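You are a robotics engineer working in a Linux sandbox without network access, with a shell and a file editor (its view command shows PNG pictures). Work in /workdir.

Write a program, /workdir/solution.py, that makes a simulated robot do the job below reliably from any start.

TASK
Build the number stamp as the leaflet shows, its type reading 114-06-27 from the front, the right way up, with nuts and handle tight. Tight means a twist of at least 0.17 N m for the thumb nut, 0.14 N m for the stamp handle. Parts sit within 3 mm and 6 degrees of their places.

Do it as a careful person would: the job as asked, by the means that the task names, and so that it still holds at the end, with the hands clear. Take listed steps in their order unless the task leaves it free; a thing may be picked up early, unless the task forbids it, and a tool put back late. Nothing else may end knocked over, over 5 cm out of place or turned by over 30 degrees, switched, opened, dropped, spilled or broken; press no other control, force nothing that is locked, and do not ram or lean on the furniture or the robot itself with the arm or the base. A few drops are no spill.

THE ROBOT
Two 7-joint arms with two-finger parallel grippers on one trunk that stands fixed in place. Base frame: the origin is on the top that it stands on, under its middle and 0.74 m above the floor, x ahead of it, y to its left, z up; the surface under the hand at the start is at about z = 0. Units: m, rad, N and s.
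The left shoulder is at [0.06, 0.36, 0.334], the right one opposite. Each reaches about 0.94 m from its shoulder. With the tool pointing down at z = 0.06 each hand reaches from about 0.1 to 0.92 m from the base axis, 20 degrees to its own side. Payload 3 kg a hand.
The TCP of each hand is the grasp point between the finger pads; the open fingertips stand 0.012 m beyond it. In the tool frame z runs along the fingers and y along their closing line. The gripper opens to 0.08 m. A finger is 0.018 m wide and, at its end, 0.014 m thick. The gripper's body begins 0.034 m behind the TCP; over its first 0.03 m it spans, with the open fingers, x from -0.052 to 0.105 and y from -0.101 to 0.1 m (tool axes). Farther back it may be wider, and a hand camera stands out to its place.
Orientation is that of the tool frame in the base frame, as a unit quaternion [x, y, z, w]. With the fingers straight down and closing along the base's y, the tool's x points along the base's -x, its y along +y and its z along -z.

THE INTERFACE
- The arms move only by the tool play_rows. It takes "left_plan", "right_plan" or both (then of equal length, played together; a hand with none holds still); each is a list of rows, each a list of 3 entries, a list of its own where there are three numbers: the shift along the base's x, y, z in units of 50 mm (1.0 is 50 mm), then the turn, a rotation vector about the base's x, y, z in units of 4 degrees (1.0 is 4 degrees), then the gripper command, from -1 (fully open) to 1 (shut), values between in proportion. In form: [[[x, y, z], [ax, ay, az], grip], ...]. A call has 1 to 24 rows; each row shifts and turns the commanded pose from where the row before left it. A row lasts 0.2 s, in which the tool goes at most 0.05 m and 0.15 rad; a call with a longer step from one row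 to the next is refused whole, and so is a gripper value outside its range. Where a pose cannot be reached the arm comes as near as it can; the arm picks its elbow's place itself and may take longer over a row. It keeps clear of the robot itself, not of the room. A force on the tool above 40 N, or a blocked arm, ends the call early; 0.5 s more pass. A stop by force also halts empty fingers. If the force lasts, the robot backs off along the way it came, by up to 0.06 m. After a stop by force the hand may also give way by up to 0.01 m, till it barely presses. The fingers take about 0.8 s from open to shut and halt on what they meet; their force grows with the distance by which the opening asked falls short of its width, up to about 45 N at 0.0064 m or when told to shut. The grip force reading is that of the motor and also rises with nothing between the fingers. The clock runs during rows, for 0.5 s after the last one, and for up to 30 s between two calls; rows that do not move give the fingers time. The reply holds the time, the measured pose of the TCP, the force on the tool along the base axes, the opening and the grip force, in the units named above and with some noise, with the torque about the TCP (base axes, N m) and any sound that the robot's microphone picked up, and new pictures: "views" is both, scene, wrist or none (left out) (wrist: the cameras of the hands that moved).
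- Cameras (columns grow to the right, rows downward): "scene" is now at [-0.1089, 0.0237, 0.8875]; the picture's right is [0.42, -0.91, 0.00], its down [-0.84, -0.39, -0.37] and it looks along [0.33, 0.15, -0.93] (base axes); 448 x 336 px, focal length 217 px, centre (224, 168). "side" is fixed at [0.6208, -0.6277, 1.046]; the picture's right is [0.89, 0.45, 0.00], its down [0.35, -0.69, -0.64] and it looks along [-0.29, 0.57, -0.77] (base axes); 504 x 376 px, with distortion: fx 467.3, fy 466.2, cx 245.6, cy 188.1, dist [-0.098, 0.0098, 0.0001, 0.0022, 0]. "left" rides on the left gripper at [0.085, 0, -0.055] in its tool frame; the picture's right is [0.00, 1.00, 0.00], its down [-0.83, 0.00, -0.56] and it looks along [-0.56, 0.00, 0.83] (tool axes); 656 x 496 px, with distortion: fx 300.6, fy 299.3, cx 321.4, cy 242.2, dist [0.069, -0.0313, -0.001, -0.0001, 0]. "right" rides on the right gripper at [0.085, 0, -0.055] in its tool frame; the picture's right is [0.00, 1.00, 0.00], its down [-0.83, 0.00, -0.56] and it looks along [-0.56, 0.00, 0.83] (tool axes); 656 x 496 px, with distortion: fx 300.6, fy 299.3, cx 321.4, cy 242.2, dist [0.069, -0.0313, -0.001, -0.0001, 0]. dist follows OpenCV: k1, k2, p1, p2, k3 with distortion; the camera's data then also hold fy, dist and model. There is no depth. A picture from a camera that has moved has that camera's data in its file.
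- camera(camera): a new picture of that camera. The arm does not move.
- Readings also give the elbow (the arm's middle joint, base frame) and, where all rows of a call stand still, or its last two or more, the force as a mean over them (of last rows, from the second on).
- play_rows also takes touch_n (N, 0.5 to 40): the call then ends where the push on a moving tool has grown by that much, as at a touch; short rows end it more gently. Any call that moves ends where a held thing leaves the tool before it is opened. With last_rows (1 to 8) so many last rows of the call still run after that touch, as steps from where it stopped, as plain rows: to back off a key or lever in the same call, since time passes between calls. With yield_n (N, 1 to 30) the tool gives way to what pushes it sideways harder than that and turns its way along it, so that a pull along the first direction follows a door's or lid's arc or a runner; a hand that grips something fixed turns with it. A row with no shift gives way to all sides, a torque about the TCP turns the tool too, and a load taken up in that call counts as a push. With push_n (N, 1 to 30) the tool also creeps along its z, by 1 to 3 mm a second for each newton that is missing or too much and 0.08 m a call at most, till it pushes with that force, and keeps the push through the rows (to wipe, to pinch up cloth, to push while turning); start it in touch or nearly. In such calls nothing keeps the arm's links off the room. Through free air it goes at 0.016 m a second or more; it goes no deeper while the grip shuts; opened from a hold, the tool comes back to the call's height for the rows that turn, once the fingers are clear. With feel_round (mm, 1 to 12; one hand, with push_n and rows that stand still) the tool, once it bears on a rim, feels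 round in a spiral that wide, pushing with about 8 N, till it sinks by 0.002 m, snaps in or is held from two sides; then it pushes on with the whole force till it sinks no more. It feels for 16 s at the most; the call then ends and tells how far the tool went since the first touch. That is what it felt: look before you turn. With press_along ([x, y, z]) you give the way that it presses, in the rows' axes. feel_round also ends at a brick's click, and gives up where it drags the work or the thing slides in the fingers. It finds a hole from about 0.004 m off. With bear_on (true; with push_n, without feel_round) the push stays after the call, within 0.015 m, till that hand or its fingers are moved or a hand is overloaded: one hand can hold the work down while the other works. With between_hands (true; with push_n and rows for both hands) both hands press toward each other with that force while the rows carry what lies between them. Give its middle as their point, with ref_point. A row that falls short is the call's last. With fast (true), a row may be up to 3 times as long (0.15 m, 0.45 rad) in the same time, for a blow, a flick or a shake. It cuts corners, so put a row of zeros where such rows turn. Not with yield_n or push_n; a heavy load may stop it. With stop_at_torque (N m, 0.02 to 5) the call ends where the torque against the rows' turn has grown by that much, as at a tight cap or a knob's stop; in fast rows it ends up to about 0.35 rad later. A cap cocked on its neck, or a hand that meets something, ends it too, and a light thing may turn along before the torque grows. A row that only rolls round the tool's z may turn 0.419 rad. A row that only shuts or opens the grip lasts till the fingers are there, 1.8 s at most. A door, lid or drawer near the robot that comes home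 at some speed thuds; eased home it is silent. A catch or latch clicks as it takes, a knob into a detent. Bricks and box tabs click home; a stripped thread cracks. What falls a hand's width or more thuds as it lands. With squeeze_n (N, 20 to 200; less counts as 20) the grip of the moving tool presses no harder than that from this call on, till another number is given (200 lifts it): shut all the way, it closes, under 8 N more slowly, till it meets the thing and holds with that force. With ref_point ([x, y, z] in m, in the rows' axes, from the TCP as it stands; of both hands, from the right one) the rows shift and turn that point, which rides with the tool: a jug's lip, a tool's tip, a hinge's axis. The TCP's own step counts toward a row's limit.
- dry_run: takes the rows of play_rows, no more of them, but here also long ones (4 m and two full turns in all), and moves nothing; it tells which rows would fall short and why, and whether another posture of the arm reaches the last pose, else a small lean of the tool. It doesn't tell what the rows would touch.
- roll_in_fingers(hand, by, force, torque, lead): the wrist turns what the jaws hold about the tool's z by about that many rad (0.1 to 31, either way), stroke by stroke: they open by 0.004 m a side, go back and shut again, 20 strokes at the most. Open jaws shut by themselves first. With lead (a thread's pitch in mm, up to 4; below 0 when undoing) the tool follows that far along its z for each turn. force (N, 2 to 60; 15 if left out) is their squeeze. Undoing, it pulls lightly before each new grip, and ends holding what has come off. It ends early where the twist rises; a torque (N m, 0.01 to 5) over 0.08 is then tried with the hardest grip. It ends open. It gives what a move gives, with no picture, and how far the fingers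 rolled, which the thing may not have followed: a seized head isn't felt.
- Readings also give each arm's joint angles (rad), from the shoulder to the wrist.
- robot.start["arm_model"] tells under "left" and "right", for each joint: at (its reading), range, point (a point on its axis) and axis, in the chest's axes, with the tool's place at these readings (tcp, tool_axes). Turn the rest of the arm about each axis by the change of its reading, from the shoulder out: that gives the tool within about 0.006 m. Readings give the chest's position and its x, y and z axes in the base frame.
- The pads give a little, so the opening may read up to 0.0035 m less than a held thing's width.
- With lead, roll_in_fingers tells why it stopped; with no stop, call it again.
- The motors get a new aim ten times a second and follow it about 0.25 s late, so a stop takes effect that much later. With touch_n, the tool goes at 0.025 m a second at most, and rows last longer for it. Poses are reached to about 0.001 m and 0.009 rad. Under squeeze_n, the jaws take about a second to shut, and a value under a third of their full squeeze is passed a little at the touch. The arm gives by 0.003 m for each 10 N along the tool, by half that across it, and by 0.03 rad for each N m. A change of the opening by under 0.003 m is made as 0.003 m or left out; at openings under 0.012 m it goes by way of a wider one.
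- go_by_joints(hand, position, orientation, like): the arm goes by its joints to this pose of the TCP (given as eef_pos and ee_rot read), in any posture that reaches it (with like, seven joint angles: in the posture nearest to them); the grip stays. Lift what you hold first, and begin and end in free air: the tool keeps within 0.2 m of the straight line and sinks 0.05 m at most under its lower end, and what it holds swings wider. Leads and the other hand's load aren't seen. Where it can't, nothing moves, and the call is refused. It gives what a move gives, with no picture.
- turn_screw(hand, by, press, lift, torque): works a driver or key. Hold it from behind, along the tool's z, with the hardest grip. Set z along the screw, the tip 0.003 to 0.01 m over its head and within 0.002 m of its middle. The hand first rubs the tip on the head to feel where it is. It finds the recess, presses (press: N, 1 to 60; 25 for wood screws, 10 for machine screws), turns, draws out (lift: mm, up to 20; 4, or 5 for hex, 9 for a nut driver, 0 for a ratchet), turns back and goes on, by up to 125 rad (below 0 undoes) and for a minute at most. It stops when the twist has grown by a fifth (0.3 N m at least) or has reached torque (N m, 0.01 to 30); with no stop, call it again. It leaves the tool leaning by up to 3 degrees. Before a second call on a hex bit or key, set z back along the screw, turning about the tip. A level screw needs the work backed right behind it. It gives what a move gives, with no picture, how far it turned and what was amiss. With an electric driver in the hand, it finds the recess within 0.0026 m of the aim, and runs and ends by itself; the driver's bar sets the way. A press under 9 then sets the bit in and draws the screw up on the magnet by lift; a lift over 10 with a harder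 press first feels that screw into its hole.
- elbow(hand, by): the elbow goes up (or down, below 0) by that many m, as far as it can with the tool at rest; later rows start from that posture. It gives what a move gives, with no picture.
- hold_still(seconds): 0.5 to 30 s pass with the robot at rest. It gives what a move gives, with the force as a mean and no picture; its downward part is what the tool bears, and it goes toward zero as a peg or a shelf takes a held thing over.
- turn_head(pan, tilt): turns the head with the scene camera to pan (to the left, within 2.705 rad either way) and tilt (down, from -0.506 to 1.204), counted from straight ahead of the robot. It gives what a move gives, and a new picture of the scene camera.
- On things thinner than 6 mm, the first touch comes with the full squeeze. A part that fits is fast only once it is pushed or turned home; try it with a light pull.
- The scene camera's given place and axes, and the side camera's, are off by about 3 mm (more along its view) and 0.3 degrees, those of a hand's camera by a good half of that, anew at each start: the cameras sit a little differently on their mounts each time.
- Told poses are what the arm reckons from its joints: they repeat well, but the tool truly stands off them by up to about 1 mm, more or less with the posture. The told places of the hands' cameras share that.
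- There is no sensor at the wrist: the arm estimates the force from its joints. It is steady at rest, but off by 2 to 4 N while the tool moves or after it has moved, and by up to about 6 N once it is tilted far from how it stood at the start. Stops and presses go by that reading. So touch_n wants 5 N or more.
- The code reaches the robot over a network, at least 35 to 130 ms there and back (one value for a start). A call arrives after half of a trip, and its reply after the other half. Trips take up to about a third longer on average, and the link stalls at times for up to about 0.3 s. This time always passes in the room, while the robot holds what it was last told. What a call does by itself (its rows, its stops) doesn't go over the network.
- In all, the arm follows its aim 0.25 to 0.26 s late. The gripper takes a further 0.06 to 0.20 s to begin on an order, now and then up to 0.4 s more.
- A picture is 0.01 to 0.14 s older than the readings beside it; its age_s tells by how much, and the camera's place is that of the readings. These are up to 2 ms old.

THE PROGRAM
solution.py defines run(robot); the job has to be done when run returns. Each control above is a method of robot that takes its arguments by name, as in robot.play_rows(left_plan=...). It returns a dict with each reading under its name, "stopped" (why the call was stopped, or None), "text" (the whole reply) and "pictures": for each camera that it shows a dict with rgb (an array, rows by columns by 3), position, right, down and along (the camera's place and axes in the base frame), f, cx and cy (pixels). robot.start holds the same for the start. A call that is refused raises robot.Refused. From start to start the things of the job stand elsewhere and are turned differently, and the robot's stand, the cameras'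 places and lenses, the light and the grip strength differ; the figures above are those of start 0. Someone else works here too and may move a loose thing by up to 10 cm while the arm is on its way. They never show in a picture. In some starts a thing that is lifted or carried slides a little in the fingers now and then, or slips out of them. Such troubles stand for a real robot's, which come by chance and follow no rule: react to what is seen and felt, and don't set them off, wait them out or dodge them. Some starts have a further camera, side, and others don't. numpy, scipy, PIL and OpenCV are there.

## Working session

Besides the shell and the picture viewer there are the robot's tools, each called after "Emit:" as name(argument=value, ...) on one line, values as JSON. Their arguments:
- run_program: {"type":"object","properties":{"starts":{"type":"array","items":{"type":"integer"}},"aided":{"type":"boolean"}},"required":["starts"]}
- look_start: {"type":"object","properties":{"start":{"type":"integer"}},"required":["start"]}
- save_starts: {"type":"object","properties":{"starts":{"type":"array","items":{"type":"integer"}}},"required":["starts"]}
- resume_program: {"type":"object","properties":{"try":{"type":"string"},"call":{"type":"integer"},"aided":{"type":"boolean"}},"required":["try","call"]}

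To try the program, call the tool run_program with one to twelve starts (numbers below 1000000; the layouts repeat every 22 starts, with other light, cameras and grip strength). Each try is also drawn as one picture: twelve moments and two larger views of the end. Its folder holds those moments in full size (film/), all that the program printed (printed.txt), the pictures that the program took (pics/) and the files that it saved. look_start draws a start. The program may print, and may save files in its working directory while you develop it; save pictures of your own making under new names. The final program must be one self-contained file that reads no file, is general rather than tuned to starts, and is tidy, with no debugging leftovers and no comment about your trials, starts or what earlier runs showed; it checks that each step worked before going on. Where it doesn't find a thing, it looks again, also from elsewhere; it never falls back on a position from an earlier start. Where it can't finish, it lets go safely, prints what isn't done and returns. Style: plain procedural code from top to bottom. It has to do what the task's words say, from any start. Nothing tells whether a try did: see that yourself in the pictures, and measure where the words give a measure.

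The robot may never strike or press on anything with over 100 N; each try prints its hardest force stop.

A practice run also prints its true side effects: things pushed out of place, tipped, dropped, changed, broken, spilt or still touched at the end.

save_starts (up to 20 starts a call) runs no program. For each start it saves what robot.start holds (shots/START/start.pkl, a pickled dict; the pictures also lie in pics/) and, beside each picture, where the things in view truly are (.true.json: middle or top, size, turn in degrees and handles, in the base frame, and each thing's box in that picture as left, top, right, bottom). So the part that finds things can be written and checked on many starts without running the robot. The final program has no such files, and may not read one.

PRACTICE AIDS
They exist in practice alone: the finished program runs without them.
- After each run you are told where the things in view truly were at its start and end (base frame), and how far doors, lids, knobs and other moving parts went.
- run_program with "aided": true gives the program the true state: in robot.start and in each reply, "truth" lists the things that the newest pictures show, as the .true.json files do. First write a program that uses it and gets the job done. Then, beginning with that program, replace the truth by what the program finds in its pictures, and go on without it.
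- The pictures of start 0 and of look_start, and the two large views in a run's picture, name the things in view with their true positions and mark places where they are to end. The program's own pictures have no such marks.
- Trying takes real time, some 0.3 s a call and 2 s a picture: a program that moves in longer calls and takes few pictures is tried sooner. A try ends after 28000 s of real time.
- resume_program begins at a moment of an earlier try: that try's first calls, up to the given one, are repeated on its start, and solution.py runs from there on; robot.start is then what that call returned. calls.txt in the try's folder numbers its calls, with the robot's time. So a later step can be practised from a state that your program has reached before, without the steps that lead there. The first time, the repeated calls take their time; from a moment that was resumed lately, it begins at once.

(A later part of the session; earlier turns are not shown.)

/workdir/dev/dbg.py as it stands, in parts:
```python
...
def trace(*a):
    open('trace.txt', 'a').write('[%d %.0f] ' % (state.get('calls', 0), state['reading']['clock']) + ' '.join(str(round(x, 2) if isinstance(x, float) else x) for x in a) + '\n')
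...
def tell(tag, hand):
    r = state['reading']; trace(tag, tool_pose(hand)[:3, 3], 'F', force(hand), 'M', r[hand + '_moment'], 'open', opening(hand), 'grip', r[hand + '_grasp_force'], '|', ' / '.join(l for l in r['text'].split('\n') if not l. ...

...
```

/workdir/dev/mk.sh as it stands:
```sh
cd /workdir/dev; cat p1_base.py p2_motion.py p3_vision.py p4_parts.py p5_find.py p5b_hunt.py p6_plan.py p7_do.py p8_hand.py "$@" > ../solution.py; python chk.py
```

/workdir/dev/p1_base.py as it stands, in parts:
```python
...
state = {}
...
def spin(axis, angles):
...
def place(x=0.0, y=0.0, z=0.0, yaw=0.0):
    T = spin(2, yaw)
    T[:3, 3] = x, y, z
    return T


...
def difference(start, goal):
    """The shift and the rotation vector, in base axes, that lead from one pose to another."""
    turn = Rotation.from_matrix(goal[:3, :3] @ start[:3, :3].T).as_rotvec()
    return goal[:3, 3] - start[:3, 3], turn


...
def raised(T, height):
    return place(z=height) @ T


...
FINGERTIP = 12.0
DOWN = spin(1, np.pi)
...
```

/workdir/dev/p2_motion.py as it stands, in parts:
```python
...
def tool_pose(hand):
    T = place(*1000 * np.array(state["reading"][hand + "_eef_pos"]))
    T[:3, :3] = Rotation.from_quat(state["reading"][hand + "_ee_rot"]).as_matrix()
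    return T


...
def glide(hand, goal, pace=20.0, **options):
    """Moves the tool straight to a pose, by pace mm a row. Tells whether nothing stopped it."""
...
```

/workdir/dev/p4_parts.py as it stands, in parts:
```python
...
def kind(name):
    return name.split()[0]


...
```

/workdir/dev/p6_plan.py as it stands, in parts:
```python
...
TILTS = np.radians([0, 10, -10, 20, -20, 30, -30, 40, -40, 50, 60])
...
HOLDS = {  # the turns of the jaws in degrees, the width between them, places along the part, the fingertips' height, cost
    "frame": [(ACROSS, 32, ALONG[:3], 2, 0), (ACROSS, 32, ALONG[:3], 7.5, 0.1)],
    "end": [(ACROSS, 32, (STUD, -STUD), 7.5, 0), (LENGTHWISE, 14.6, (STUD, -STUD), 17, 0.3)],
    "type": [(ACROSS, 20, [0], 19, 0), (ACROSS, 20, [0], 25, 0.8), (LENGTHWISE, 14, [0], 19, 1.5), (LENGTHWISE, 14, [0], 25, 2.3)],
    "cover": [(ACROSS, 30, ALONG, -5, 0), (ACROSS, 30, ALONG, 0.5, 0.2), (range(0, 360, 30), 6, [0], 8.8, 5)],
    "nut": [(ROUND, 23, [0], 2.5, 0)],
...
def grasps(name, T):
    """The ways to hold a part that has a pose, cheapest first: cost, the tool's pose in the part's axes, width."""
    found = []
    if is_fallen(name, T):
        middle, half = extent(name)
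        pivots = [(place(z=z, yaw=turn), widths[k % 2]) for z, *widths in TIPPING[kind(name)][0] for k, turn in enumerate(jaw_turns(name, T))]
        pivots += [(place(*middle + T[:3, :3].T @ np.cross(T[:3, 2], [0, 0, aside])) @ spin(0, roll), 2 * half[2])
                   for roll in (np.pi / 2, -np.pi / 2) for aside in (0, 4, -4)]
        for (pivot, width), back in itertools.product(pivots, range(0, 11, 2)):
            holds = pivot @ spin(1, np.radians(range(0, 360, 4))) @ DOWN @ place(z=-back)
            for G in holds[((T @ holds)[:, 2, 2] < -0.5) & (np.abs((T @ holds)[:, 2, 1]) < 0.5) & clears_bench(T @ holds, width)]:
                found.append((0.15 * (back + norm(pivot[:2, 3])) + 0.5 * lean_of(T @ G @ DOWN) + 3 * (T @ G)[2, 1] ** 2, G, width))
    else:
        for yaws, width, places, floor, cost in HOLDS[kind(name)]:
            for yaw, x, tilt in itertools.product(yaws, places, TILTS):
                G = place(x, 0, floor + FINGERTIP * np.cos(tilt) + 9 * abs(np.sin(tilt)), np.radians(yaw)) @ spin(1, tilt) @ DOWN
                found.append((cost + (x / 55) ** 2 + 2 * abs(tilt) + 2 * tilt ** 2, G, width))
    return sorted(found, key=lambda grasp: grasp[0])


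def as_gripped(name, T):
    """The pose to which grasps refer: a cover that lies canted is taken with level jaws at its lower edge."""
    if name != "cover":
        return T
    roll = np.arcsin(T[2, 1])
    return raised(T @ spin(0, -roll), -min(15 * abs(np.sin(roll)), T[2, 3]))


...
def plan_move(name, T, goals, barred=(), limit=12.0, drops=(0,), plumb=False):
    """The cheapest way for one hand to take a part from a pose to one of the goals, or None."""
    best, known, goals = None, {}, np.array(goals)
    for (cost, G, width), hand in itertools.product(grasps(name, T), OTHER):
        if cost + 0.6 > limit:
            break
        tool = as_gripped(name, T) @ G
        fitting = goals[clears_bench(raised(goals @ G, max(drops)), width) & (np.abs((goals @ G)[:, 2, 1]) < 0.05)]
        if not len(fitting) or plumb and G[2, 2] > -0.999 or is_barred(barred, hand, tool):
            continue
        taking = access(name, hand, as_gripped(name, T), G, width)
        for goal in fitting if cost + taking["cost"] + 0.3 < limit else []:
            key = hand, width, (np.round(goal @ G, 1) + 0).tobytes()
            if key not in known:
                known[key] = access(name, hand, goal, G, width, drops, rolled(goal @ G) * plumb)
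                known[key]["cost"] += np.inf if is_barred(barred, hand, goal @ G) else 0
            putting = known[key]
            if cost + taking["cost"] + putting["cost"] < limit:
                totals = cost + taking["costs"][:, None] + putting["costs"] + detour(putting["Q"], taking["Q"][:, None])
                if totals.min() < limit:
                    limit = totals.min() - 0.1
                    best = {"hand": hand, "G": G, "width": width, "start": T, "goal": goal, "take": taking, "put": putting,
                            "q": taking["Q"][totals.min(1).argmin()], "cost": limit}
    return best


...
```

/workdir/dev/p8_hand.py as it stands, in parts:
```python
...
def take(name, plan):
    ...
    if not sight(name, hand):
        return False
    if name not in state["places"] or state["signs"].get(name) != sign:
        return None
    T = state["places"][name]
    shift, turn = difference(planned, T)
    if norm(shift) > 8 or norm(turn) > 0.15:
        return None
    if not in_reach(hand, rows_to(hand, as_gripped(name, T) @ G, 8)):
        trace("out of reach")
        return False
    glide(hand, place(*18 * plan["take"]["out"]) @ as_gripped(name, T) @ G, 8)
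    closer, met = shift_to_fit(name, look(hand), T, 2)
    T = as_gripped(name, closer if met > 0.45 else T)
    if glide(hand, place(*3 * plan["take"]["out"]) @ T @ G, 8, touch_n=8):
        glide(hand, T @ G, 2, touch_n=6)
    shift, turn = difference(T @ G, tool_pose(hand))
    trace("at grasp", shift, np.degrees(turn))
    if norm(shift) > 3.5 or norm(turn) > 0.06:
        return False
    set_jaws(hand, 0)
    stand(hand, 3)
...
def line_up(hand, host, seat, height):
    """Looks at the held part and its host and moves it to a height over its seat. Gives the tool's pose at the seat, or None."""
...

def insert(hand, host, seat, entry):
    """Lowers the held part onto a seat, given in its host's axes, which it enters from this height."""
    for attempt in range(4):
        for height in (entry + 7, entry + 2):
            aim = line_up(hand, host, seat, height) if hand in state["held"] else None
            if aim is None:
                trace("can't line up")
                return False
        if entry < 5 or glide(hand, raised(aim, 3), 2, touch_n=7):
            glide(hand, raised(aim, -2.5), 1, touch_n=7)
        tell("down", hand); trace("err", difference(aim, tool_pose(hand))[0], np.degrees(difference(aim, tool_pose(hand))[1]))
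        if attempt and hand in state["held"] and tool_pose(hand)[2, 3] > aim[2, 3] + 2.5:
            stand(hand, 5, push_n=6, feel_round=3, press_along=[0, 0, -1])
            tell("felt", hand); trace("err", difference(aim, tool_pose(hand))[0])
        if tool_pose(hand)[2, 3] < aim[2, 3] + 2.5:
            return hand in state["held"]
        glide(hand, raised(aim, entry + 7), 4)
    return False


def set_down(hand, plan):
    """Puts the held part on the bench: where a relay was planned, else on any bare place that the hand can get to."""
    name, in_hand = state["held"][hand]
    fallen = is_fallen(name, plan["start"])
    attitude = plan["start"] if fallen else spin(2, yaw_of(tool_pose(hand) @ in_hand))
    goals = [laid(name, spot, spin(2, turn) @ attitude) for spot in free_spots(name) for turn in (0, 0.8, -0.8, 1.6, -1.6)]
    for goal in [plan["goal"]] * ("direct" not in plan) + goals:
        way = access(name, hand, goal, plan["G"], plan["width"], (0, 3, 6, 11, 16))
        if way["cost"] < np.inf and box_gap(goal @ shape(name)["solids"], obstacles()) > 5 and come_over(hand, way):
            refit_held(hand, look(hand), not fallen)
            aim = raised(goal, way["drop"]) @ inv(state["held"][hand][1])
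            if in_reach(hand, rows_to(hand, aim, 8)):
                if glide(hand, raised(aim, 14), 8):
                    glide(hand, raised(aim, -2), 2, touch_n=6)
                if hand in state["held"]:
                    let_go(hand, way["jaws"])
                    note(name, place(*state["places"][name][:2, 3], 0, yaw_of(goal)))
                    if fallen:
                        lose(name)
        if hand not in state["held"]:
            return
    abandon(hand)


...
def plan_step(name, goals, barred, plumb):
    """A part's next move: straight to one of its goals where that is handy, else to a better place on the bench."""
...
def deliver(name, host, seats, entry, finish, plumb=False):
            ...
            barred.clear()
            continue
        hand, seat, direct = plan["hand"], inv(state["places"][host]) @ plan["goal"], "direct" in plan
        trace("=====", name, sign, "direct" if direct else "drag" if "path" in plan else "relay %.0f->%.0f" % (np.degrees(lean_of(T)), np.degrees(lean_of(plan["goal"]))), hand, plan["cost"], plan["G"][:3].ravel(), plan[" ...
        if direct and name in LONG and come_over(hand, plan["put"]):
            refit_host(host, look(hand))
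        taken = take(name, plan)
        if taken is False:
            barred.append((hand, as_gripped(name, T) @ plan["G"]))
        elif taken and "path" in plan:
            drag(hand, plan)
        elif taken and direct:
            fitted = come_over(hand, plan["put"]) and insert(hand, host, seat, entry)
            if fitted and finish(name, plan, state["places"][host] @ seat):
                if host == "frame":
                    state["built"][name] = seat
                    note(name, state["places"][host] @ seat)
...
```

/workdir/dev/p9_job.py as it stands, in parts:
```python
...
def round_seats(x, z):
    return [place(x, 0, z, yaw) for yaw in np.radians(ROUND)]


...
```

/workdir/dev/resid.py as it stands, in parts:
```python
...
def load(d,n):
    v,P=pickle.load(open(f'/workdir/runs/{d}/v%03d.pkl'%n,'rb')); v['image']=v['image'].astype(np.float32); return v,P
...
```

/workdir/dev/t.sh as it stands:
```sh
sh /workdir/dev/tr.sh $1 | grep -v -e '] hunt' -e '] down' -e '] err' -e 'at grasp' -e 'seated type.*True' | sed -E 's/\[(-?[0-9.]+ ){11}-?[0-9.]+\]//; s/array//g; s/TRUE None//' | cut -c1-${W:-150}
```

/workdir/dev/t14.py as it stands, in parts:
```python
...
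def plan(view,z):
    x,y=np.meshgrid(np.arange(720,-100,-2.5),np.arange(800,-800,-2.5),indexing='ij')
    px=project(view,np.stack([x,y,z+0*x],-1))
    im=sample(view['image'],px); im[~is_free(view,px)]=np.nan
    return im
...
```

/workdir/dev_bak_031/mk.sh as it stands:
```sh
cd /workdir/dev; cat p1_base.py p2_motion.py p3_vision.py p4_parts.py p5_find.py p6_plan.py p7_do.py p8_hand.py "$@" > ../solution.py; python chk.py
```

```bash
cd /workdir/runs && for d in 038_* 039_*; do awk -v d=$d '/=====/{name=$4" "$5" "$6" "$8} /\] err/{line=$0; sub(/.*err \[/,"",line); gsub(/\]/," ",line); split(line,a," "); if (a[3]>2.5 || prev) print d, name, prevline, $0; prev=(a[3]>2.5)} /\] (down|felt)/{prevline=$0; sub(/open.*/,"",prevline); sub(/.*\] F/,"F",prevline); prevline=$3" "prevline}' $d/trace.txt; done | sed 's/  */ /g' | cut -c1-200
```

```text
038_start100 frame None direct 1.66 down F [ 1.5 -0.1 -2.9] M [0.09, 0.2, 0.0] [64 85] err [-0.11 -0.14 7.13] [-0.05 -0.44 -0.28]
038_start100 frame None direct 1.66 down F [ 1. 0.3 -2.8] M [0.11, 0.0, 0.06] [72 89] err [ 0.4 -0.63 7.55] [ 0.19 -0.3 -0.31]
038_start100 frame None direct 1.66 felt F [ 0.9 0.2 -3.7] M [0.01, 0.09, 0.06] [73 93] err [-0.1 0.67 0.55]
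038_start100 type 3 4 right down F [0.2 0.3 0.2] M [0.02, -0.08, 0.0] [154 176] err [ 0.71 -0.08 12.48] [ 0.36 0.14 -0.35]
038_start100 type 3 4 right down F [-0.5 -0.9 -0.7] M [0.26, -0.05, -0.05] [162 181] err [ 0.39 -0.04 11.9 ] [ 0.21 -0.08 -0.05]
038_start100 type 3 4 right felt F [-1.6 1.7 0. ] M [-0.08, -0.2, -0.17] [163 188] err [ 0.39 -1.84 -0. ]
038_start100 type 7 6 right down F [-0.3 -0.2 0.4] M [0.1, -0.2, -0.06] [314 404] err [-0.19 0.64 13.81] [-0.07 -0.03 0.16]
038_start100 type 7 6 right down F [-1.3 -1.2 1.2] M [0.16, -0.31, 0.01] [322 408] err [ 0.14 -0.05 13.09] [-0.33 0.01 -0.02]
038_start100 type 7 6 right felt F [-1.6 0.9 0.8] M [-0.02, -0.24, -0.09] [323 411] err [-0.56 -1.15 0.79]
038_start101 cover None direct 4.91 down F [-0.6 0.7 0.5] M [-0.18, -0.19, 0.02] [490 643] err [ 0.6 -0.05 14.27] [ 0.1 -0.22 -0.11]
038_start101 cover None direct 4.91 down F [-0.7 -0.9 0. ] M [-0.11, -0.03, -0.11] [498 648] err [ 0.41 0.03 13.96] [-0.36 -0.17 -0.01]
038_start101 cover None direct 4.91 felt F [-0.8 0.2 0.8] M [-0.26, 0.0, -0.02] [499 663] err [ 2.11 -0.07 7.86]
038_start101 cover None direct 4.91 down F [-0.4 0.8 0.1] M [-0.13, -0.07, -0.05] [508 671] err [ 0.29 -0.28 0.19] [-0.01 0.37 -0.17]
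038_start102 type 0 0 right down F [ 2.6 -0.7 0.6] M [0.12, 0.37, 0.12] [334 475] err [-0.52 0.16 16.67] [ 0.02 -0.16 -0.19]
038_start102 type 0 0 right down F [1.4 0.3 0.9] M [-0.12, 0.34, 0.04] [342 479] err [-0.19 0.35 16.58] [ 0.12 -0.24 0.06]
038_start102 type 0 0 right felt F [ 2.5 -1.5 1.3] M [0.22, 0.36, 0.02] [343 487] err [ 0.71 1.75 -0.22]
038_start103 type 5 1 right down F [ 1.2 -0.4 0.1] M [-0.08, -0.07, -0.04] [93 115] err [-0.52 -0.19 12.33] [ 0.18 -0.1 -0.15]
038_start103 type 5 1 right down F [1.4 2.9 2. ] M [-0.02, 0.08, 0.08] [102 122] err [-0.36 0.67 -1.21] [0.46 0.15 0.14]
038_start105 frame None direct 0.64 down F [-0.9 1.8 -4.1] M [-0.26, -0.29, 0.11] [63 95] err [ 0.1 -0.43 6.52] [ 0.11 -0.04 -0.08]
038_start105 frame None direct 0.64 down F [ 0.7 -1.4 -1.7] M [0.02, -0.23, 0.17] [71 99] err [-0.41 -0.17 6.99] [-0.21 -0.14 -0.07]
038_start105 frame None direct 0.64 felt F [-1.7 1.2 -3. ] M [0.05, -0.41, 0.18] [72 102] err [-0.31 0.43 -0.11]
039_start106 frame None direct 1.19 down F [-1.1 -0.1 -0.8] M [-0.14, -0.15, 0.09] [69 93] err [ 0.19 -0.05 6.99] [-0.08 0.06 -0.02]
039_start106 frame None direct 1.19 down F [-0.3 -0.1 -1.2] M [-0.02, -0.12, 0.08] [77 98] err [-0.52 0.25 6.73] [ 0.07 -0.14 0.05]
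039_start106 frame None direct 1.19 felt F [ 1.5 -0.7 -1.6] M [0.05, 0.14, 0.07] [78 101] err [-1.42 0.35 0.03]
039_start106 type 2 - right down F [ 0.1 -1.6 -1. ] M [0.13, -0.13, -0.17] [220 270] err [-0.04 0.22 11.82] [-0.1 -0.1 0.24]
039_start106 type 2 - right down F [-0.6 -1.2 1. ] M [-0.01, -0.04, -0.17] [229 278] err [ 0.01 0.17 -0.13] [-0.13 -0.17 -0.39]
039_start107 type 7 6 right down F [ 0.5 -2.3 0.8] M [0.14, 0.16, -0.03] [323 460] err [ 0.15 0.55 12.84] [-0.13 0.19 0.04]
039_start107 type 7 6 right down F [-0.7 -1.6 0.5] M [0.08, -0.07, 0.02] [331 465] err [ 0.04 -0.37 16.71] [-0.09 -0.03 -0. ]
039_start107 type 7 6 right felt F [-1.1 -0.6 0.4] M [-0.01, 0.06, 0.05] [332 471] err [-0.46 2.13 -0.39]
039_start108 type 8 - left down F [0.2 1.3 0.2] M [-0.09, 0.07, -0.1] [294 362] err [ 0.16 0.36 11.57] [-0.16 0.02 -0.3 ]
039_start108 type 8 - left down F [-0.3 1.7 0.4] M [-0.1, -0.08, -0.06] [302 367] err [ 0.07 -0.2 13.23] [ 0.03 0.1 -0.08]
039_start108 type 8 - left felt F [-0.1 0.6 1. ] M [0.08, 0.26, 0.0] [303 371] err [-0.43 1. 0.13]
039_start108 type 9 2 left down F [0.8 1.2 0.9] M [-0.17, 0.11, 0.0] [326 393] err [ 0.31 -0.18 13.56] [ 0.01 -0.32 0.08]
039_start108 type 9 2 left down F [1.1 1.2 1.8] M [0.07, 0.23, -0.01] [334 397] err [-0.34 -0.16 13.28] [-0.29 -0.04 -0.11]
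039_start108 type 9 2 left felt F [0.2 1.6 0.6] M [-0.05, -0.03, 0.05] [335 402] err [-0.04 1.94 0.28]
039_start109 type 4 7 left down F [-2. 2.4 0.3] M [-0.11, -0.12, -0.16] [435 587] err [-0.1 -0.76 12.87] [-0.14 0.02 0.03]
039_start109 type 4 7 left down F [-0.3 2. 2.2] M [-0.14, -0.02, -0.07] [444 594] err [ 0.25 -0.08 -0.01] [ 0.23 0.22 -0.05]
039_start112 frame None direct 1.28 down F [-1. 2.4 -4.1] M [-0.32, -0.14, 0.05] [62 88] err [0.62 0.18 7.8 ] [-0. 0.11 -0.08]
039_start112 frame None direct 1.28 down F [-1.6 2.1 -4.2] M [-0.09, -0.07, 0.34] [71 95] err [-0.11 -0.11 0.82] [-0.13 0.32 -0.22]
039_start112 type 5 1 left down F [-0.8 1.1 -0.1] M [-0.05, 0.12, 0.08] [95 122] err [-0.06 0.09 11.19] [-0.15 -0.15 0. ]
039_start112 type 5 1 left down F [-0.4 3.5 1. ] M [-0.25, -0.04, 0.26] [104 130] err [ 0.29 0.08 -0.2 ] [-0.02 -0.2 -0.18]
039_start112 type 0 0 left down F [-0.5 2.3 1.2] M [-0.01, 0.03, 0.13] [295 414] err [-0.12 0.63 15.14] [ 0.06 -0.28 0.17]
039_start112 type 0 0 left down F [ 0.4 2.6 -0.4] M [-0.09, 0.03, 0.14] [303 419] err [-1.09 0.14 15.39] [ 0.2 -0.06 -0.18]
039_start112 type 0 0 left felt F [-0.8 2.4 0.3] M [-0.14, 0.05, 0.18] [304 424] err [ 0.31 -1.96 -1.21]
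039_start113 type 0 0 left down F [1.2 0.4 1. ] M [-0.06, 0.05, 0.15] [300 444] err [ 0.83 0.18 13.19] [0.05 0.15 0.06]
039_start113 type 0 0 left down F [ 3.4 0. -0.2] M [-0.07, 0.4, 0.2] [308 449] err [ 0.54 0.33 12.93] [-0.05 -0.4 -0.06]
039_start113 type 0 0 left felt F [ 1.1 -0.1 -0.3] M [-0.09, 0.11, 0.2] [309 453] err [-0.66 0.73 0.53]
039_start113 type 4 7 left down F [ 1. -0.5 -1.8] M [-0.06, 0.03, 0.15] [415 574] err [ 0.5 -0.29 13.35] [-0.09 0.18 0.07]
039_start113 type 4 7 left down F [1.3 1.6 0. ] M [-0.07, 0.14, 0.28] [423 579] err [-0.05 -0.28 13.74] [ 0.05 -0.38 0.05]
039_start113 type 4 7 left felt F [-1.3 0.3 2. ] M [0.0, -0.04, 0.21] [424 584] err [0.25 1.62 0.64]
```

```bash
cd /workdir/runs && grep -h -B6 -A3 "STOP.*force" 038_start104/trace.txt | grep -v "changed by as much" | cut -c1-260 | head -40; grep -h "\] contact" 038_*/trace.txt 039_*/trace.txt | cut -c1-120 | head -40
```

```text
[74 118] colour frame 0.37
[79 123] at grasp [ 0.45 -0.15 -0.18] [ 0.28 -0.01  0.29]
[84 130] refused right [ 0.54 -0.25 -0.32  2.79 -2.5  -0.39 -2.45] [ 1.06  0.17  0.17  2.58 -0.16  0.56 -0.19] [ 298. -195.  191.] [196.  26.  88.]
[84 130] refused right [ 0.54 -0.25 -0.32  2.79 -2.5  -0.39 -2.45] [ 0.8  -0.04 -0.08  2.69 -1.33  0.09 -1.32] [ 298. -195.  191.] [344. -17. 172.]
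[84 130] refused right [ 0.54 -0.25 -0.32  2.79 -2.5  -0.39 -2.45] [ 0.67 -0.14 -0.2   2.74 -1.91 -0.15 -1.89] [ 298. -195.  191.] [337. -88. 190.]
[86 133] refused right [ 0.6  -0.14 -0.13  2.74 -1.9  -0.16 -1.9 ] [ 0.8  -0.04 -0.08  2.69 -1.33  0.09 -1.32] [337. -88. 191.] [344. -17. 172.]
[97 146] err [-0.    0.28  0.5 ] [-0.15 -0.08  0.32]
[100 148] colour frame 0.42
[100 148] seated frame True [0.12 0.07 0.39] [-0.22 -0.14  0.19] 0.93
[100 148] CHECKPOINT frame
[100 148] ===== type 5 1 direct right 0.65 [ 1. -0. -0.  0. -0. -1.  0.  0. -0.  0. -1. 30.] 36 36 [294.86 247.09   5.  ]
[109 158] at grasp [ 0.85  0.15 -0.6 ] [ 0.16  0.03 -0.01]
[123 172] err [-0.07  0.37 -0.43] [-0.14 -0.13  0.17]
[126 174] seated type 5 True 1 0.91
--
[235 282] at grasp [-0.35  0.41 -0.1 ] [ 0.09 -0.07 -0.07]
[248 295] down [195.   32.4  44.9] F [-0.3  0.2  3.8] M [-0.15, 0.22, 0.02] open 19.9 grip 39.1 | right joints allow a turn about the tool's z of: [3.142, -4.189]
[248 295] err [-0.2   0.11 -0.38] [ 0.13 -0.26 -0.01]
[251 297] seated type 7 True 6 0.9
[251 297] ===== type 8 - direct right 1.45 [ 1. -0. -0.  0. -0. -1.  0.  0. -0.  0. -1. 30.] 36 30 [330.89 308.21   5.  ]
[260 307] at grasp [ 0.05 -0.01 -0.8 ] [ 0.07  0.09 -0.15]
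[273 322] err [ 0.29  0.1  -0.73] [-0.1   0.09 -0.14]
[276 325] seated type 8 True - 0.96
[276 325] ===== type 9 2 direct right 1.37 [ 1. -0. -0.  0. -0. -1.  0.  0. -0.  0. -1. 30.] 36 30 [346.34 265.4    5.  ]
[284 333] at grasp [ 0.24 -0.07 -0.4 ] [-0.13 -0.19  0.1 ]
[297 348] down [195.6  -2.9  44.6] F [-1.2  0.4  2.5] M [-0.09, 0.11, 0.1] open 19.9 grip 39.3 | right joints allow a turn about the tool's z of: [3.316, -4.189]
[297 348] err [ 0.06  0.77 -0.77] [-0.28 -0.15  0.05]
[298 348] STOP play_rows stopped in row 2 (right hand): the force on the tool passed its limit at 40 N (the readings are from after the stop); the commanded pose is now the measured one
[300 350] seated type 9 True 2 0.93
[300 350] ===== type 4 7 direct right 2.23 [ 1. -0. -0.  0. -0. -1.  0.  0. -0.  0. -1. 30.] 36 30 [279.18 289.54   5.  ]
[309 360] at grasp [ 0.6  -0.16 -0.5 ] [ 0.09 -0.07 -0.12]
[323 376] err [ 0.02 -0.03 -0.27] [ 0.02 -0.01  0.1 ]
[326 378] seated type 4 True 7 0.94
[326 378] CHECKPOINT type
[326 378] ===== cover None direct right 0.47 [ 1.  -0.  -0.   0.  -0.  -1.   0.   0.  -0.   0.  -1.  12.5] 46 46 [344.88 -22.96   0.  ]
[336 387] at grasp [-0.19  0.39  0.  ] [-0.16 -0.01  0.04]
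[350 400] err [0.68 0.33 0.42] [-0.08  0.02 -0.06]
[353 402] seated cover True [ 0.75 -0.28  0.51] [ 0.01 -0.34 -0.08] 0.82
[353 402] CHECKPOINT cover
[353 402] ===== nut 1 None direct right 1.17 [-1.   0.   0.   0.   0.   1.   0.   0.  -0.   0.  -1.  14.5] 39 39 [ 272.36 -118.14    0.  ]
[455 556] contact [-0.1 -0.2 20.3] lean 0.6 Fz 0.4 Mz 0.04 op 22.3 g 21.0 |    []
[610 763] contact [ 0.3 -0.5 21.9] lean 0.3 Fz 1.1 Mz 0.05 op 22.1 g 21.6 |    []
[754 958] contact [ 0.2 -0.6 33.6] lean 0.5 Fz 0.3 Mz 0.11 op 28.3 g 21.0 |    []
[568 766] contact [ 0.4 -0.6 20.2] lean 0.4 Fz 1.6 Mz 0.13 op 22.4 g 20.9 |    []
[803 1165] contact [ 1.  -0.5 20.1] lean 0.4 Fz 1.1 Mz 0.15 op 22.0 g 20.8 |    []
[941 1352] contact [ 0.6 -1.  33.9] lean 0.6 Fz 0.3 Mz 0.18 op 28.4 g 20.8 |    []
[374 425] contact [-0.4  0.3 21.5] lean 0.1 Fz 1.1 Mz 0.11 op 21.7 g 39.8 |    []
[489 585] contact [-0.5  0.1 20.6] lean 0.3 Fz 2.4 Mz -0.05 op 21.7 g 38.8 |    []
[592 730] contact [-0.5  0.7 34.2] lean 0.2 Fz 3.0 Mz -0.1 op 28.1 g 39.1 |    []
[415 492] contact [ 0.   0.2 19.8] lean 0.1 Fz 0.5 Mz -0.23 op 22.0 g 36.4 |    []
[522 641] contact [ 0.3  0.2 21.2] lean 0.5 Fz 4.4 Mz 0.09 op 21.7 g 35.7 |    []
[698 892] contact [-0.6 -0.1 33.3] lean 0.5 Fz -1.0 Mz 0.08 op 27.9 g 36.5 |    []
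[471 637] contact [ 0.4 -0.1 20.1] lean 0.3 Fz 2.6 Mz 0.14 op 21.8 g 34.8 |    []
[592 802] contact [-0.4  1.2 19.6] lean 0.5 Fz 2.4 Mz 0.02 op 21.8 g 34.8 |    []
[699 947] contact [-0.3  0.1 32.9] lean 0.0 Fz 1.1 Mz 0.19 op 28.1 g 34.6 |    []
[501 669] contact [ 0.6  0.2 20.3] lean 0.4 Fz -1.5 Mz -0.07 op 21.8 g 44.4 |    []
[609 819] contact [-0.2  0.7 20.8] lean 0.0 Fz 0.9 Mz -0.19 op 21.5 g 44.0 |    []
[716 971] contact [-1.2 -0.1 33.3] lean 0.4 Fz -0.2 Mz -0.01 op 28.1 g 44.2 |    []
[471 639] contact [ 0.4  0.8 19.5] lean 0.0 Fz -1.4 Mz 0.04 op 22.3 g 20.6 |    []
[830 873] contact [ 0.1 -0.  20.7] lean 0.3 Fz -0.1 Mz 0.06 op 22.0 g 20.9 |    []
[942 1018] contact [ 0.3  0.6 32. ] lean 0.3 Fz 1.4 Mz 0.07 op 28.1 g 21.2 |    []
[389 483] contact [-0.1 -0.3 20.1] lean 0.6 Fz 1.3 Mz -0.05 op 22.4 g 28.0 |    []
[767 775] contact [ 0.2  0.  21.3] lean 0.1 Fz 0.7 Mz -0.11 op 21.8 g 28.0 |    []
[928 997] contact [-0.7 -0.3 32.8] lean 0.2 Fz 6.4 Mz -0.07 op 28.1 g 28.1 |    []
[474 625] contact [-0.3  0.1 21.5] lean 0.4 Fz 4.1 Mz -0.05 op 21.6 g 44.9 |    []
[619 829] contact [ 0.4  0.  19.5] lean 0.4 Fz 4.9 Mz -0.18 op 21.7 g 44.9 |    []
[769 1043] contact [ 1.2 -0.4 32.4] lean 0.3 Fz 2.1 Mz 0.14 op 28.0 g 45.1 |    []
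```

```bash
cd /workdir/dev && python - <<'EOF'
s=open('p8_hand.py').read()
a=s.index('def insert(hand'); b=s.index('def set_down(')
new='''def sink(hand, aim, entry):
    """Lowers the tool to a pose from the height at which its load enters. Tells whether it got there; else it goes back up."""
    if entry < 5 or glide(hand, raised(aim, 3), 2, touch_n=7):
        glide(hand, raised(aim, -2.5 if entry < 5 else -5), 1, touch_n=7)
    tell("down", hand); trace("err", difference(aim, tool_pose(hand))[0], np.degrees(difference(aim, tool_pose(hand))[1]))
    short = tool_pose(hand)[2, 3] - aim[2, 3]
    if short > 2.5:
        glide(hand, raised(tool_pose(hand), entry + 2 - short), 4)
    return short <= 2.5


def insert(hand, host, seat, entry):
    """Puts the held part onto a seat, given in its host's axes. Where it catches on a rim, it is tried a little to each side."""
    offsets = sorted(itertools.product(range(-2, 3), repeat=2), key=lambda offset: np.hypot(offset[0], 1.5 * offset[1]))
    for count, twist in ((1, 0), (11, 0), (21, 0.005), (21, -0.005)):
        for height in (entry + 7, entry + 2):
            aim = line_up(hand, host, seat, height) if hand in state["held"] else None
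            if aim is None:
                trace("can't line up")
                return False
        goal = state["places"][host] @ seat
        for x, y in offsets[:count]:
            probe = goal @ place(x, y, 0, twist) @ inv(goal) @ aim
            if x or y or twist:
                trace("probe", x, y, twist)
                glide(hand, raised(probe, entry + 2), 2)
            if sink(hand, probe, entry) or hand not in state["held"]:
                return hand in state["held"]
    return False


'''
open('p8_hand.py','w').write(s[:a]+new+s[b:])
EOF
cat t63.py; sed -n 1,40p t56.py
```

```text
from lib import *
exec(open('p9_job.py').read())
for n in range(int(sys.argv[1]),22,2):
    P=pickle.load(open(f'/tmp/places{n}.pkl','rb')); P=P[0] if isinstance(P,tuple) else P
    state['places']=P; t0=time.time(); out=[]
    for k,pk in enumerate(POCKETS): P.setdefault(f'type {k}',P['rack']@pk)
    def go(name,host,seats,plumb=False):
        s=''
        for _ in range(3):
            p=plan_step(name,[P[host]@x for x in seats],[],plumb)
            if not p: s+='NONE'; break
            s+='%s%.1f'%(p['hand'][0],p['cost']); P[name]=p['goal']
            if 'direct' in p: break
            s+='>'
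        P[name]=P[host]@seats[0]; out.append(s)
    go('frame','jig',[place(z=17)])
    for slot,k in enumerate((5,10,3,2,0,7,8,9,4)): go(f'type {k}','frame',[place(18*(slot-4),0,-2)])
    go('cover','frame',[place(z=34), place(z=34, yaw=np.pi)])
    go('nut 1','frame',round_seats(-100,45),True); go('nut 2','frame',round_seats(100,45),True); go('handle','frame',round_seats(0,47.5),True)
    print(n,' '.join(out),'%.0fs'%(time.time()-t0),flush=True)
from lib import *
from dl import loadv
d='/workdir/runs/'+sys.argv[1]; name=sys.argv[2]; ims=[]
for n in map(int,sys.argv[3:]):
    v,P=loadv(d,n); state['places']=P
    items=[(k,T) for k,T in {**P,**v['held']}.items() if k==name]
    im=overlay(v,items,1)[::-1,::-1].copy(); cv2.putText(im,str(n),(5,20),0,.7,(255,255,0),2); ims.append(im[:400])
sheet(ims,2)
```

```bash
cd /workdir/dev && python - <<'EOF'
s=open('p6_plan.py').read()
s=s.replace('''        for yaws, width, places, floor, cost in HOLDS[kind(name)]:
            for yaw, x, tilt in itertools.product(yaws, places, TILTS):
                G = place(x, 0, floor + FINGERTIP * np.cos(tilt) + 9 * abs(np.sin(tilt)), np.radians(yaw)) @ spin(1, tilt) @ DOWN
                found.append((cost + (x / 55) ** 2 + 2 * abs(tilt) + 2 * tilt ** 2, G, width))
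''','''        for yaws, width, places, floor, cost in HOLDS[kind(name)]:
            cost += np.clip(30 * abs(T[2, 1]) - 4.5, 0, 7) * (name == "cover" and width > 10)
            for yaw, x, tilt in itertools.product(yaws, places, TILTS):
                G = place(x, 0, floor + FINGERTIP * np.cos(tilt) + 9 * abs(np.sin(tilt)), np.radians(yaw))
                G = G @ place(9 * np.sin(tilt) * (kind(name) == "nut")) @ spin(1, tilt) @ DOWN
                found.append((cost + (x / 55) ** 2 + 2 * abs(tilt) + 2 * tilt ** 2, G, width))
''')
s=s.replace('''def as_gripped(name, T):
    """The pose to which grasps refer: a cover that lies canted is taken with level jaws at its lower edge."""
    if name != "cover":
''','''def as_gripped(name, T, width):
    """The pose to which a grasp refers: level jaws take a canted cover at its lower edge, unless they go for its stud."""
    if name != "cover" or width < 10:
''')
s=s.replace('as_gripped(name, T) @ G','as_gripped(name, T, width) @ G').replace('as_gripped(name, T), G','as_gripped(name, T, width), G')
open('p6_plan.py','w').write(s)
s=open('p8_hand.py').read()
s=s.replace('as_gripped(name, T) @ G','as_gripped(name, T, plan["width"]) @ G').replace('as_gripped(name, closer if met > 0.45 else T)','as_gripped(name, closer if met > 0.45 else T, plan["width"])').replace('as_gripped(name, T) @ plan["G"]','as_gripped(name, T, plan["width"]) @ plan["G"]')
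open('p8_hand.py','w').write(s)
EOF
grep -n as_gripped p*.py; cat lib.py | head -40; sh t.sh 039_start108 | tail -20; sh t.sh 039_start113 | tail -30
```

```text
p6_plan.py:60:def as_gripped(name, T, width):
p6_plan.py:112:        tool = as_gripped(name, T, width) @ G
p6_plan.py:116:        taking = access(name, hand, as_gripped(name, T, width), G, width)
p8_hand.py:86:    if not in_reach(hand, rows_to(hand, as_gripped(name, T, plan["width"]) @ G, 8)):
p8_hand.py:89:    glide(hand, place(*18 * plan["take"]["out"]) @ as_gripped(name, T, plan["width"]) @ G, 8)
p8_hand.py:91:    T = as_gripped(name, closer if met > 0.45 else T, plan["width"])
p8_hand.py:267:            barred.append((hand, as_gripped(name, T, plan["width"]) @ plan["G"]))
import glob, pickle, json, os, time, sys
for _f in ['p1_base','p2_motion','p3_vision','p4_parts','p5_find','p5b_hunt','p6_plan','p7_do','p8_hand']:
    if os.path.exists(f'/workdir/dev/{_f}.py'): exec(compile(open(f'/workdir/dev/{_f}.py').read(), _f, 'exec'))
np.set_printoptions(precision=2,suppress=True,linewidth=200)
def trace(*a): pass
def rundir(n): return sorted(glob.glob(f'/workdir/runs/008_start{n}')+glob.glob(f'/workdir/runs/009_start{n}')+glob.glob(f'/workdir/runs/010_start{n}'))[-1]
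def pics(n,kind=''): return [pickle.load(open(f,'rb')) for f in sorted(glob.glob(rundir(n)+f'/snap_*{kind}*.pkl'))]
def mk(p): return make_view(p['hand'],p,p['tool'],p['opening'],p['q'])
def truth(n):
    out={}
    ts=[t for p in pics(n) for t in p['truth'] or []]
    for f in glob.glob(f'/workdir/shots/{n}/pics/*.true.json'): ts+=json.load(open(f))['things']
    for t in ts:
        c=np.array(t['centre'])*1000
        if not any(norm(c-np.array(u['centre'])*1000)<5 for u in out.get(t['name'],[])): out.setdefault(t['name'],[]).append(t)
    return out
state.update(mount={h:np.eye(4) for h in OTHER},places={},held={},missing={},signs={})
def calib(n):
    f=f'/tmp/mount{n}.pkl'
    if not os.path.exists(f):
        P=pics(n)[:11]; pickle.dump({P[i]['hand']:camera_mount([mk(p) for p in P[i:i+3]])[0] for i in (0,6)},open(f,'wb'))
    state['mount']=pickle.load(open(f,'rb'))
def true_pose(t,kind_):
    c=np.array(t['centre'])*1000; T=place(c[0],c[1],t['foot_top_z'][0]*1000,np.radians(t['yaw']))
    return T@place(y=7) if kind_=='frame' else T
def overlay(v,items,scale=3):
    im=cv2.resize(np.clip(v['image'],0,255).astype(np.uint8),None,fx=scale,fy=scale,interpolation=cv2.INTER_CUBIC)
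    for name,T in items:
        for u in project(v,carry(T,edges_in_sight(name)(v,T)[:,:3])): cv2.circle(im,(int((u[0]+.5)*scale),int((u[1]+.5)*scale)),1,(0,255,255),-1)
    return im
def crop(v,items,half=60,scale=3,at=None):
    im=np.pad(overlay(v,items,scale),((900,900),(900,900),(0,0))); u=(np.clip(project(v,items[0][1][:3,3]+[0,0,12] if at is None else at),0,[655,495])*scale).astype(int)+900; h=int(half*scale)
    return im[u[1]-h:u[1]+h,u[0]-h:u[0]+h][::-1,::-1]
def sheet(ims,cols,f='/tmp/m.png'):
    ims=list(ims)+[0*ims[0]]*(-len(ims)%cols); cv2.imwrite(f,np.vstack([np.hstack(ims[i:i+cols]) for i in range(0,len(ims),cols)])[...,::-1])
[191 246] ===== type 2 - direct right 1.45  36 30 [314.95 314.75 5.]
[217 271] ===== type 0 0 direct left 4.44  36 26 [266.05 392. 5.]
[244 305] ===== type 7 6 direct right 1.18  36 30 [386.09 305.84 5.]
[272 337] ===== type 8 - direct left 1.87  36 30 [359.71 451.88 5.]
[303 367] STOP play_rows stopped in row 5 (left hand): it sank and bears again, or is held from two sides; the commanded pose is now the measured one
[303 371] felt [245. 64.7 45.7] F [-0.1 0.6 1.] M [0.08, 0.26, 0.0] open 19.5 grip 30.0 | / the left tool went since the first touch: [-0.0006, 0.0013
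[306 374] ===== type 9 2 direct left 1.66  36 30 [384.91 413.8 5.]
[335 397] STOP play_rows stopped in row 5 (left hand): it sank and bears again, or is held from two sides; the commanded pose is now the measured one
[335 402] felt [245.2 46.6 45.4] F [0.2 1.6 0.6] M [-0.05, -0.03, 0.05] open 19.5 grip 30.2 | / the left tool went since the first touch: [0.0002, 0.0
[338 404] ===== type 4 7 direct left 2.75  36 30 [312.36 421.84 5.]
[366 434] CHECKPOINT type
[366 434] ===== cover None direct right 0.6  46 46 [459.66 -259.73 0.]
[396 467] seated cover True [0.03 -1.98 1.12] [0.12 0.05 0.08] 0.87
[396 467] CHECKPOINT cover
[396 467] no plan nut 1 
[411 529] inspect nut 1 [105, 106, 107, 108] 2.17 0.78 [291.61 69.69 7.5] 0.0 0 
[411 529] no plan nut 1 
[425 588] inspect nut 1 [112, 113, 114, 115] 2.15 0.77 [291.56 69.78 7.5] 0.0 0 
[425 588] no plan nut 1 
[425 588] RESULT the nuts are not both tight, and the handle is not fitted
[454 648] inspect cover [105, 106, 107, 108] 1.6 0.8 [259.68 -260.25 16.77] 34.71 1 
[454 648] ===== cover None relay 35->0 left 1.72  46 46 [255.53 -261.27 10.6]
[468 676] bad grip 6.0
[490 727] inspect cover [114, 115, 116, 117] 0.7 0.61 [252.88 -263.45 17.4] 90.39 2 
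[504 760] inspect cover [118, 119, 120, 121] 0.7 0.4 [245.85 -268.57 27.63] 15.53 0 
[528 808] inspect cover [129, 130, 131, 132] 0.5 0.29 [297.94 31.84 7.] 0.0 0 
[536 833] inspect cover [133, 134, 135, 136] 0.72 0.52 [215.22 4.12 36.12] 8.94 0 
[549 864] inspect cover [139, 140, 141, 142] 0.47 0.28 [275.08 -14.3 34.23] 9.5 0 
[559 892] inspect cover [143, 144, 145, 146] 0.33 0.2 [319.11 149.34 25.54] 17.29 0 
[567 917] inspect cover [147, 148, 149, 150] 0.49 0.55 [266.23 -37.03 46.02] 63.71 0 
[583 956] inspect cover [153, 154, 155, 156] 0.51 0.19 [346.39 161.26 51.4] 33.51 0 
[600 998] inspect cover [157, 158, 159, 160] 0.49 0.18 [105.03 571.93 19.54] 50.5 0 
[609 1019] inspect cover [161, 162, 163, 164] 0.49 0.41 [243.72 379.79 26.94] 34.53 0 
[624 1061] inspect cover [167, 168, 169, 170] 0.64 0.43 [257.78 -275.77 26.07] 79.59 0 
[636 1099] inspect cover [171, 172, 173, 174] 0.68 0.4 [272.33 -254.62 25.16] 24.93 0 
[663 1151] inspect cover [175, 176, 177, 178] 0.78 0.46 [245.65 -269.46 30.61] 2.92 0 
[682 1196] inspect cover [183, 184, 185, 186] 0.38 0.24 [226.89 -636.25 11.31] 17.65 0 
[695 1228] inspect cover [189, 190, 191, 192] 0.72 0.39 [214.8 -0.79 36.09] 0.0 0 
[710 1261] inspect cover [193, 194, 195, 196] 0.37 0.32 [158.95 207.92 28.83] 44.55 0 
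[718 1283] inspect cover [197, 198, 199, 200] 0.32 0.43 [-45.4 278.36 20.28] 35.27 0 
[732 1324] inspect cover [203, 204, 205, 206] 0.51 0.24 [221.26 375.18 16.97] 76.59 0 
[743 1362] inspect cover [207, 208, 209, 210] 0.38 0.26 [183.34 335.95 22.43] 13.18 0 
[755 1404] inspect cover [211, 212, 213, 214] 0.41 0.48 [-48.06 442.83 17.12] 55.83 0 
[772 1454] inspect cover [217, 218, 219, 220] 0.69 0.58 [251.93 -263.76 15.09] 90.58 2 
[792 1509] inspect cover [223, 224, 225, 226] 0.42 0.23 [-7.03 571.34 19.22] 11.11 0 
[804 1543] inspect cover [227, 228, 229, 230] 0.43 0.48 [-48.84 442.02 17.21] 55.81 0 
[821 1586] inspect cover [233, 234, 235, 236] 0.31 0.19 [275.59 -291.4 28.61] 52.95 0 
[832 1623] inspect cover [237, 238, 239, 240] 0.46 0.32 [261.79 -263.53 21.09] 12.88 2 
[840 1645] inspect cover [241, 242, 243, 244] 0.35 0.47 [263.79 -251.97 10.38] 11.44 2 
[840 1645] RESULT the cover, the nuts and the handle are not fitted
```

```bash
cd /workdir/dev && cat > t65.py <<'EOF'
from lib import *
exec(open('p9_job.py').read())
state.update(pickle.load(open('/workdir/runs/039_start108/state_cover.pkl','rb')))
P=state['places']
print(inv(P['jig'])@P['nut 1'][:,3], inv(P['jig'])@P['nut 2'][:,3])
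t0=time.time()
for name in ('nut 1','nut 2'):
    p=plan_step(name,[P['frame']@x for x in round_seats(-100,45)],[],True)
    print(name, p and (p['hand'],p['cost'],p['G'][:3].round(2),p['take']['jaws'],'direct' in p), time.time()-t0)
T=place(255.53,-261.27,10.6,-1.4)@spin(0,0.6)
state.update(pickle.load(open('/workdir/runs/039_start113/state_type.pkl','rb')))
P=state['places']; print(P['cover'])
p=plan_step('cover',[P['frame']@x for x in (place(z=34),place(z=34,yaw=np.pi))],[],False)
print(p and (p['hand'],p['cost'],p['G'][:3].round(2),p['take']['jaws'],'direct' in p), time.time()-t0)
EOF
python t65.py
```

```text
[30.64 46.12  0.    1.  ] [103.2   48.48   0.     1.  ]
nut 1 ('left', np.float64(1.2774427505915322), array([[-0.98,  0.  , -0.17,  1.56],
       [ 0.  ,  1.  ,  0.  ,  0.  ],
       [ 0.17,  0.  , -0.98, 15.88]]), 33, False) 5.688063859939575
nut 2 ('left', np.float64(0.8248850623672888), array([[-0.98,  0.  , -0.17,  1.56],
       [ 0.  ,  1.  ,  0.  ,  0.  ],
       [ 0.17,  0.  , -0.98, 15.88]]), 39, False) 10.692800045013428
[[   0.27    0.88    0.4   254.82]
 [  -0.96    0.25    0.09 -259.76]
 [  -0.02   -0.41    0.91    4.52]
 [   0.      0.      0.      1.  ]]
('left', np.float64(5.848742885489), array([[-1. ,  0. ,  0. ,  0. ],
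       [ 0. ,  1. ,  0. ,  0. ],
       [-0. ,  0. , -1. , 20.8]]), 22, False) 11.712188720703125
```

```bash
cd /workdir/dev && sh mk.sh p9_job.py dbg.py
```

```text
(no output)
```

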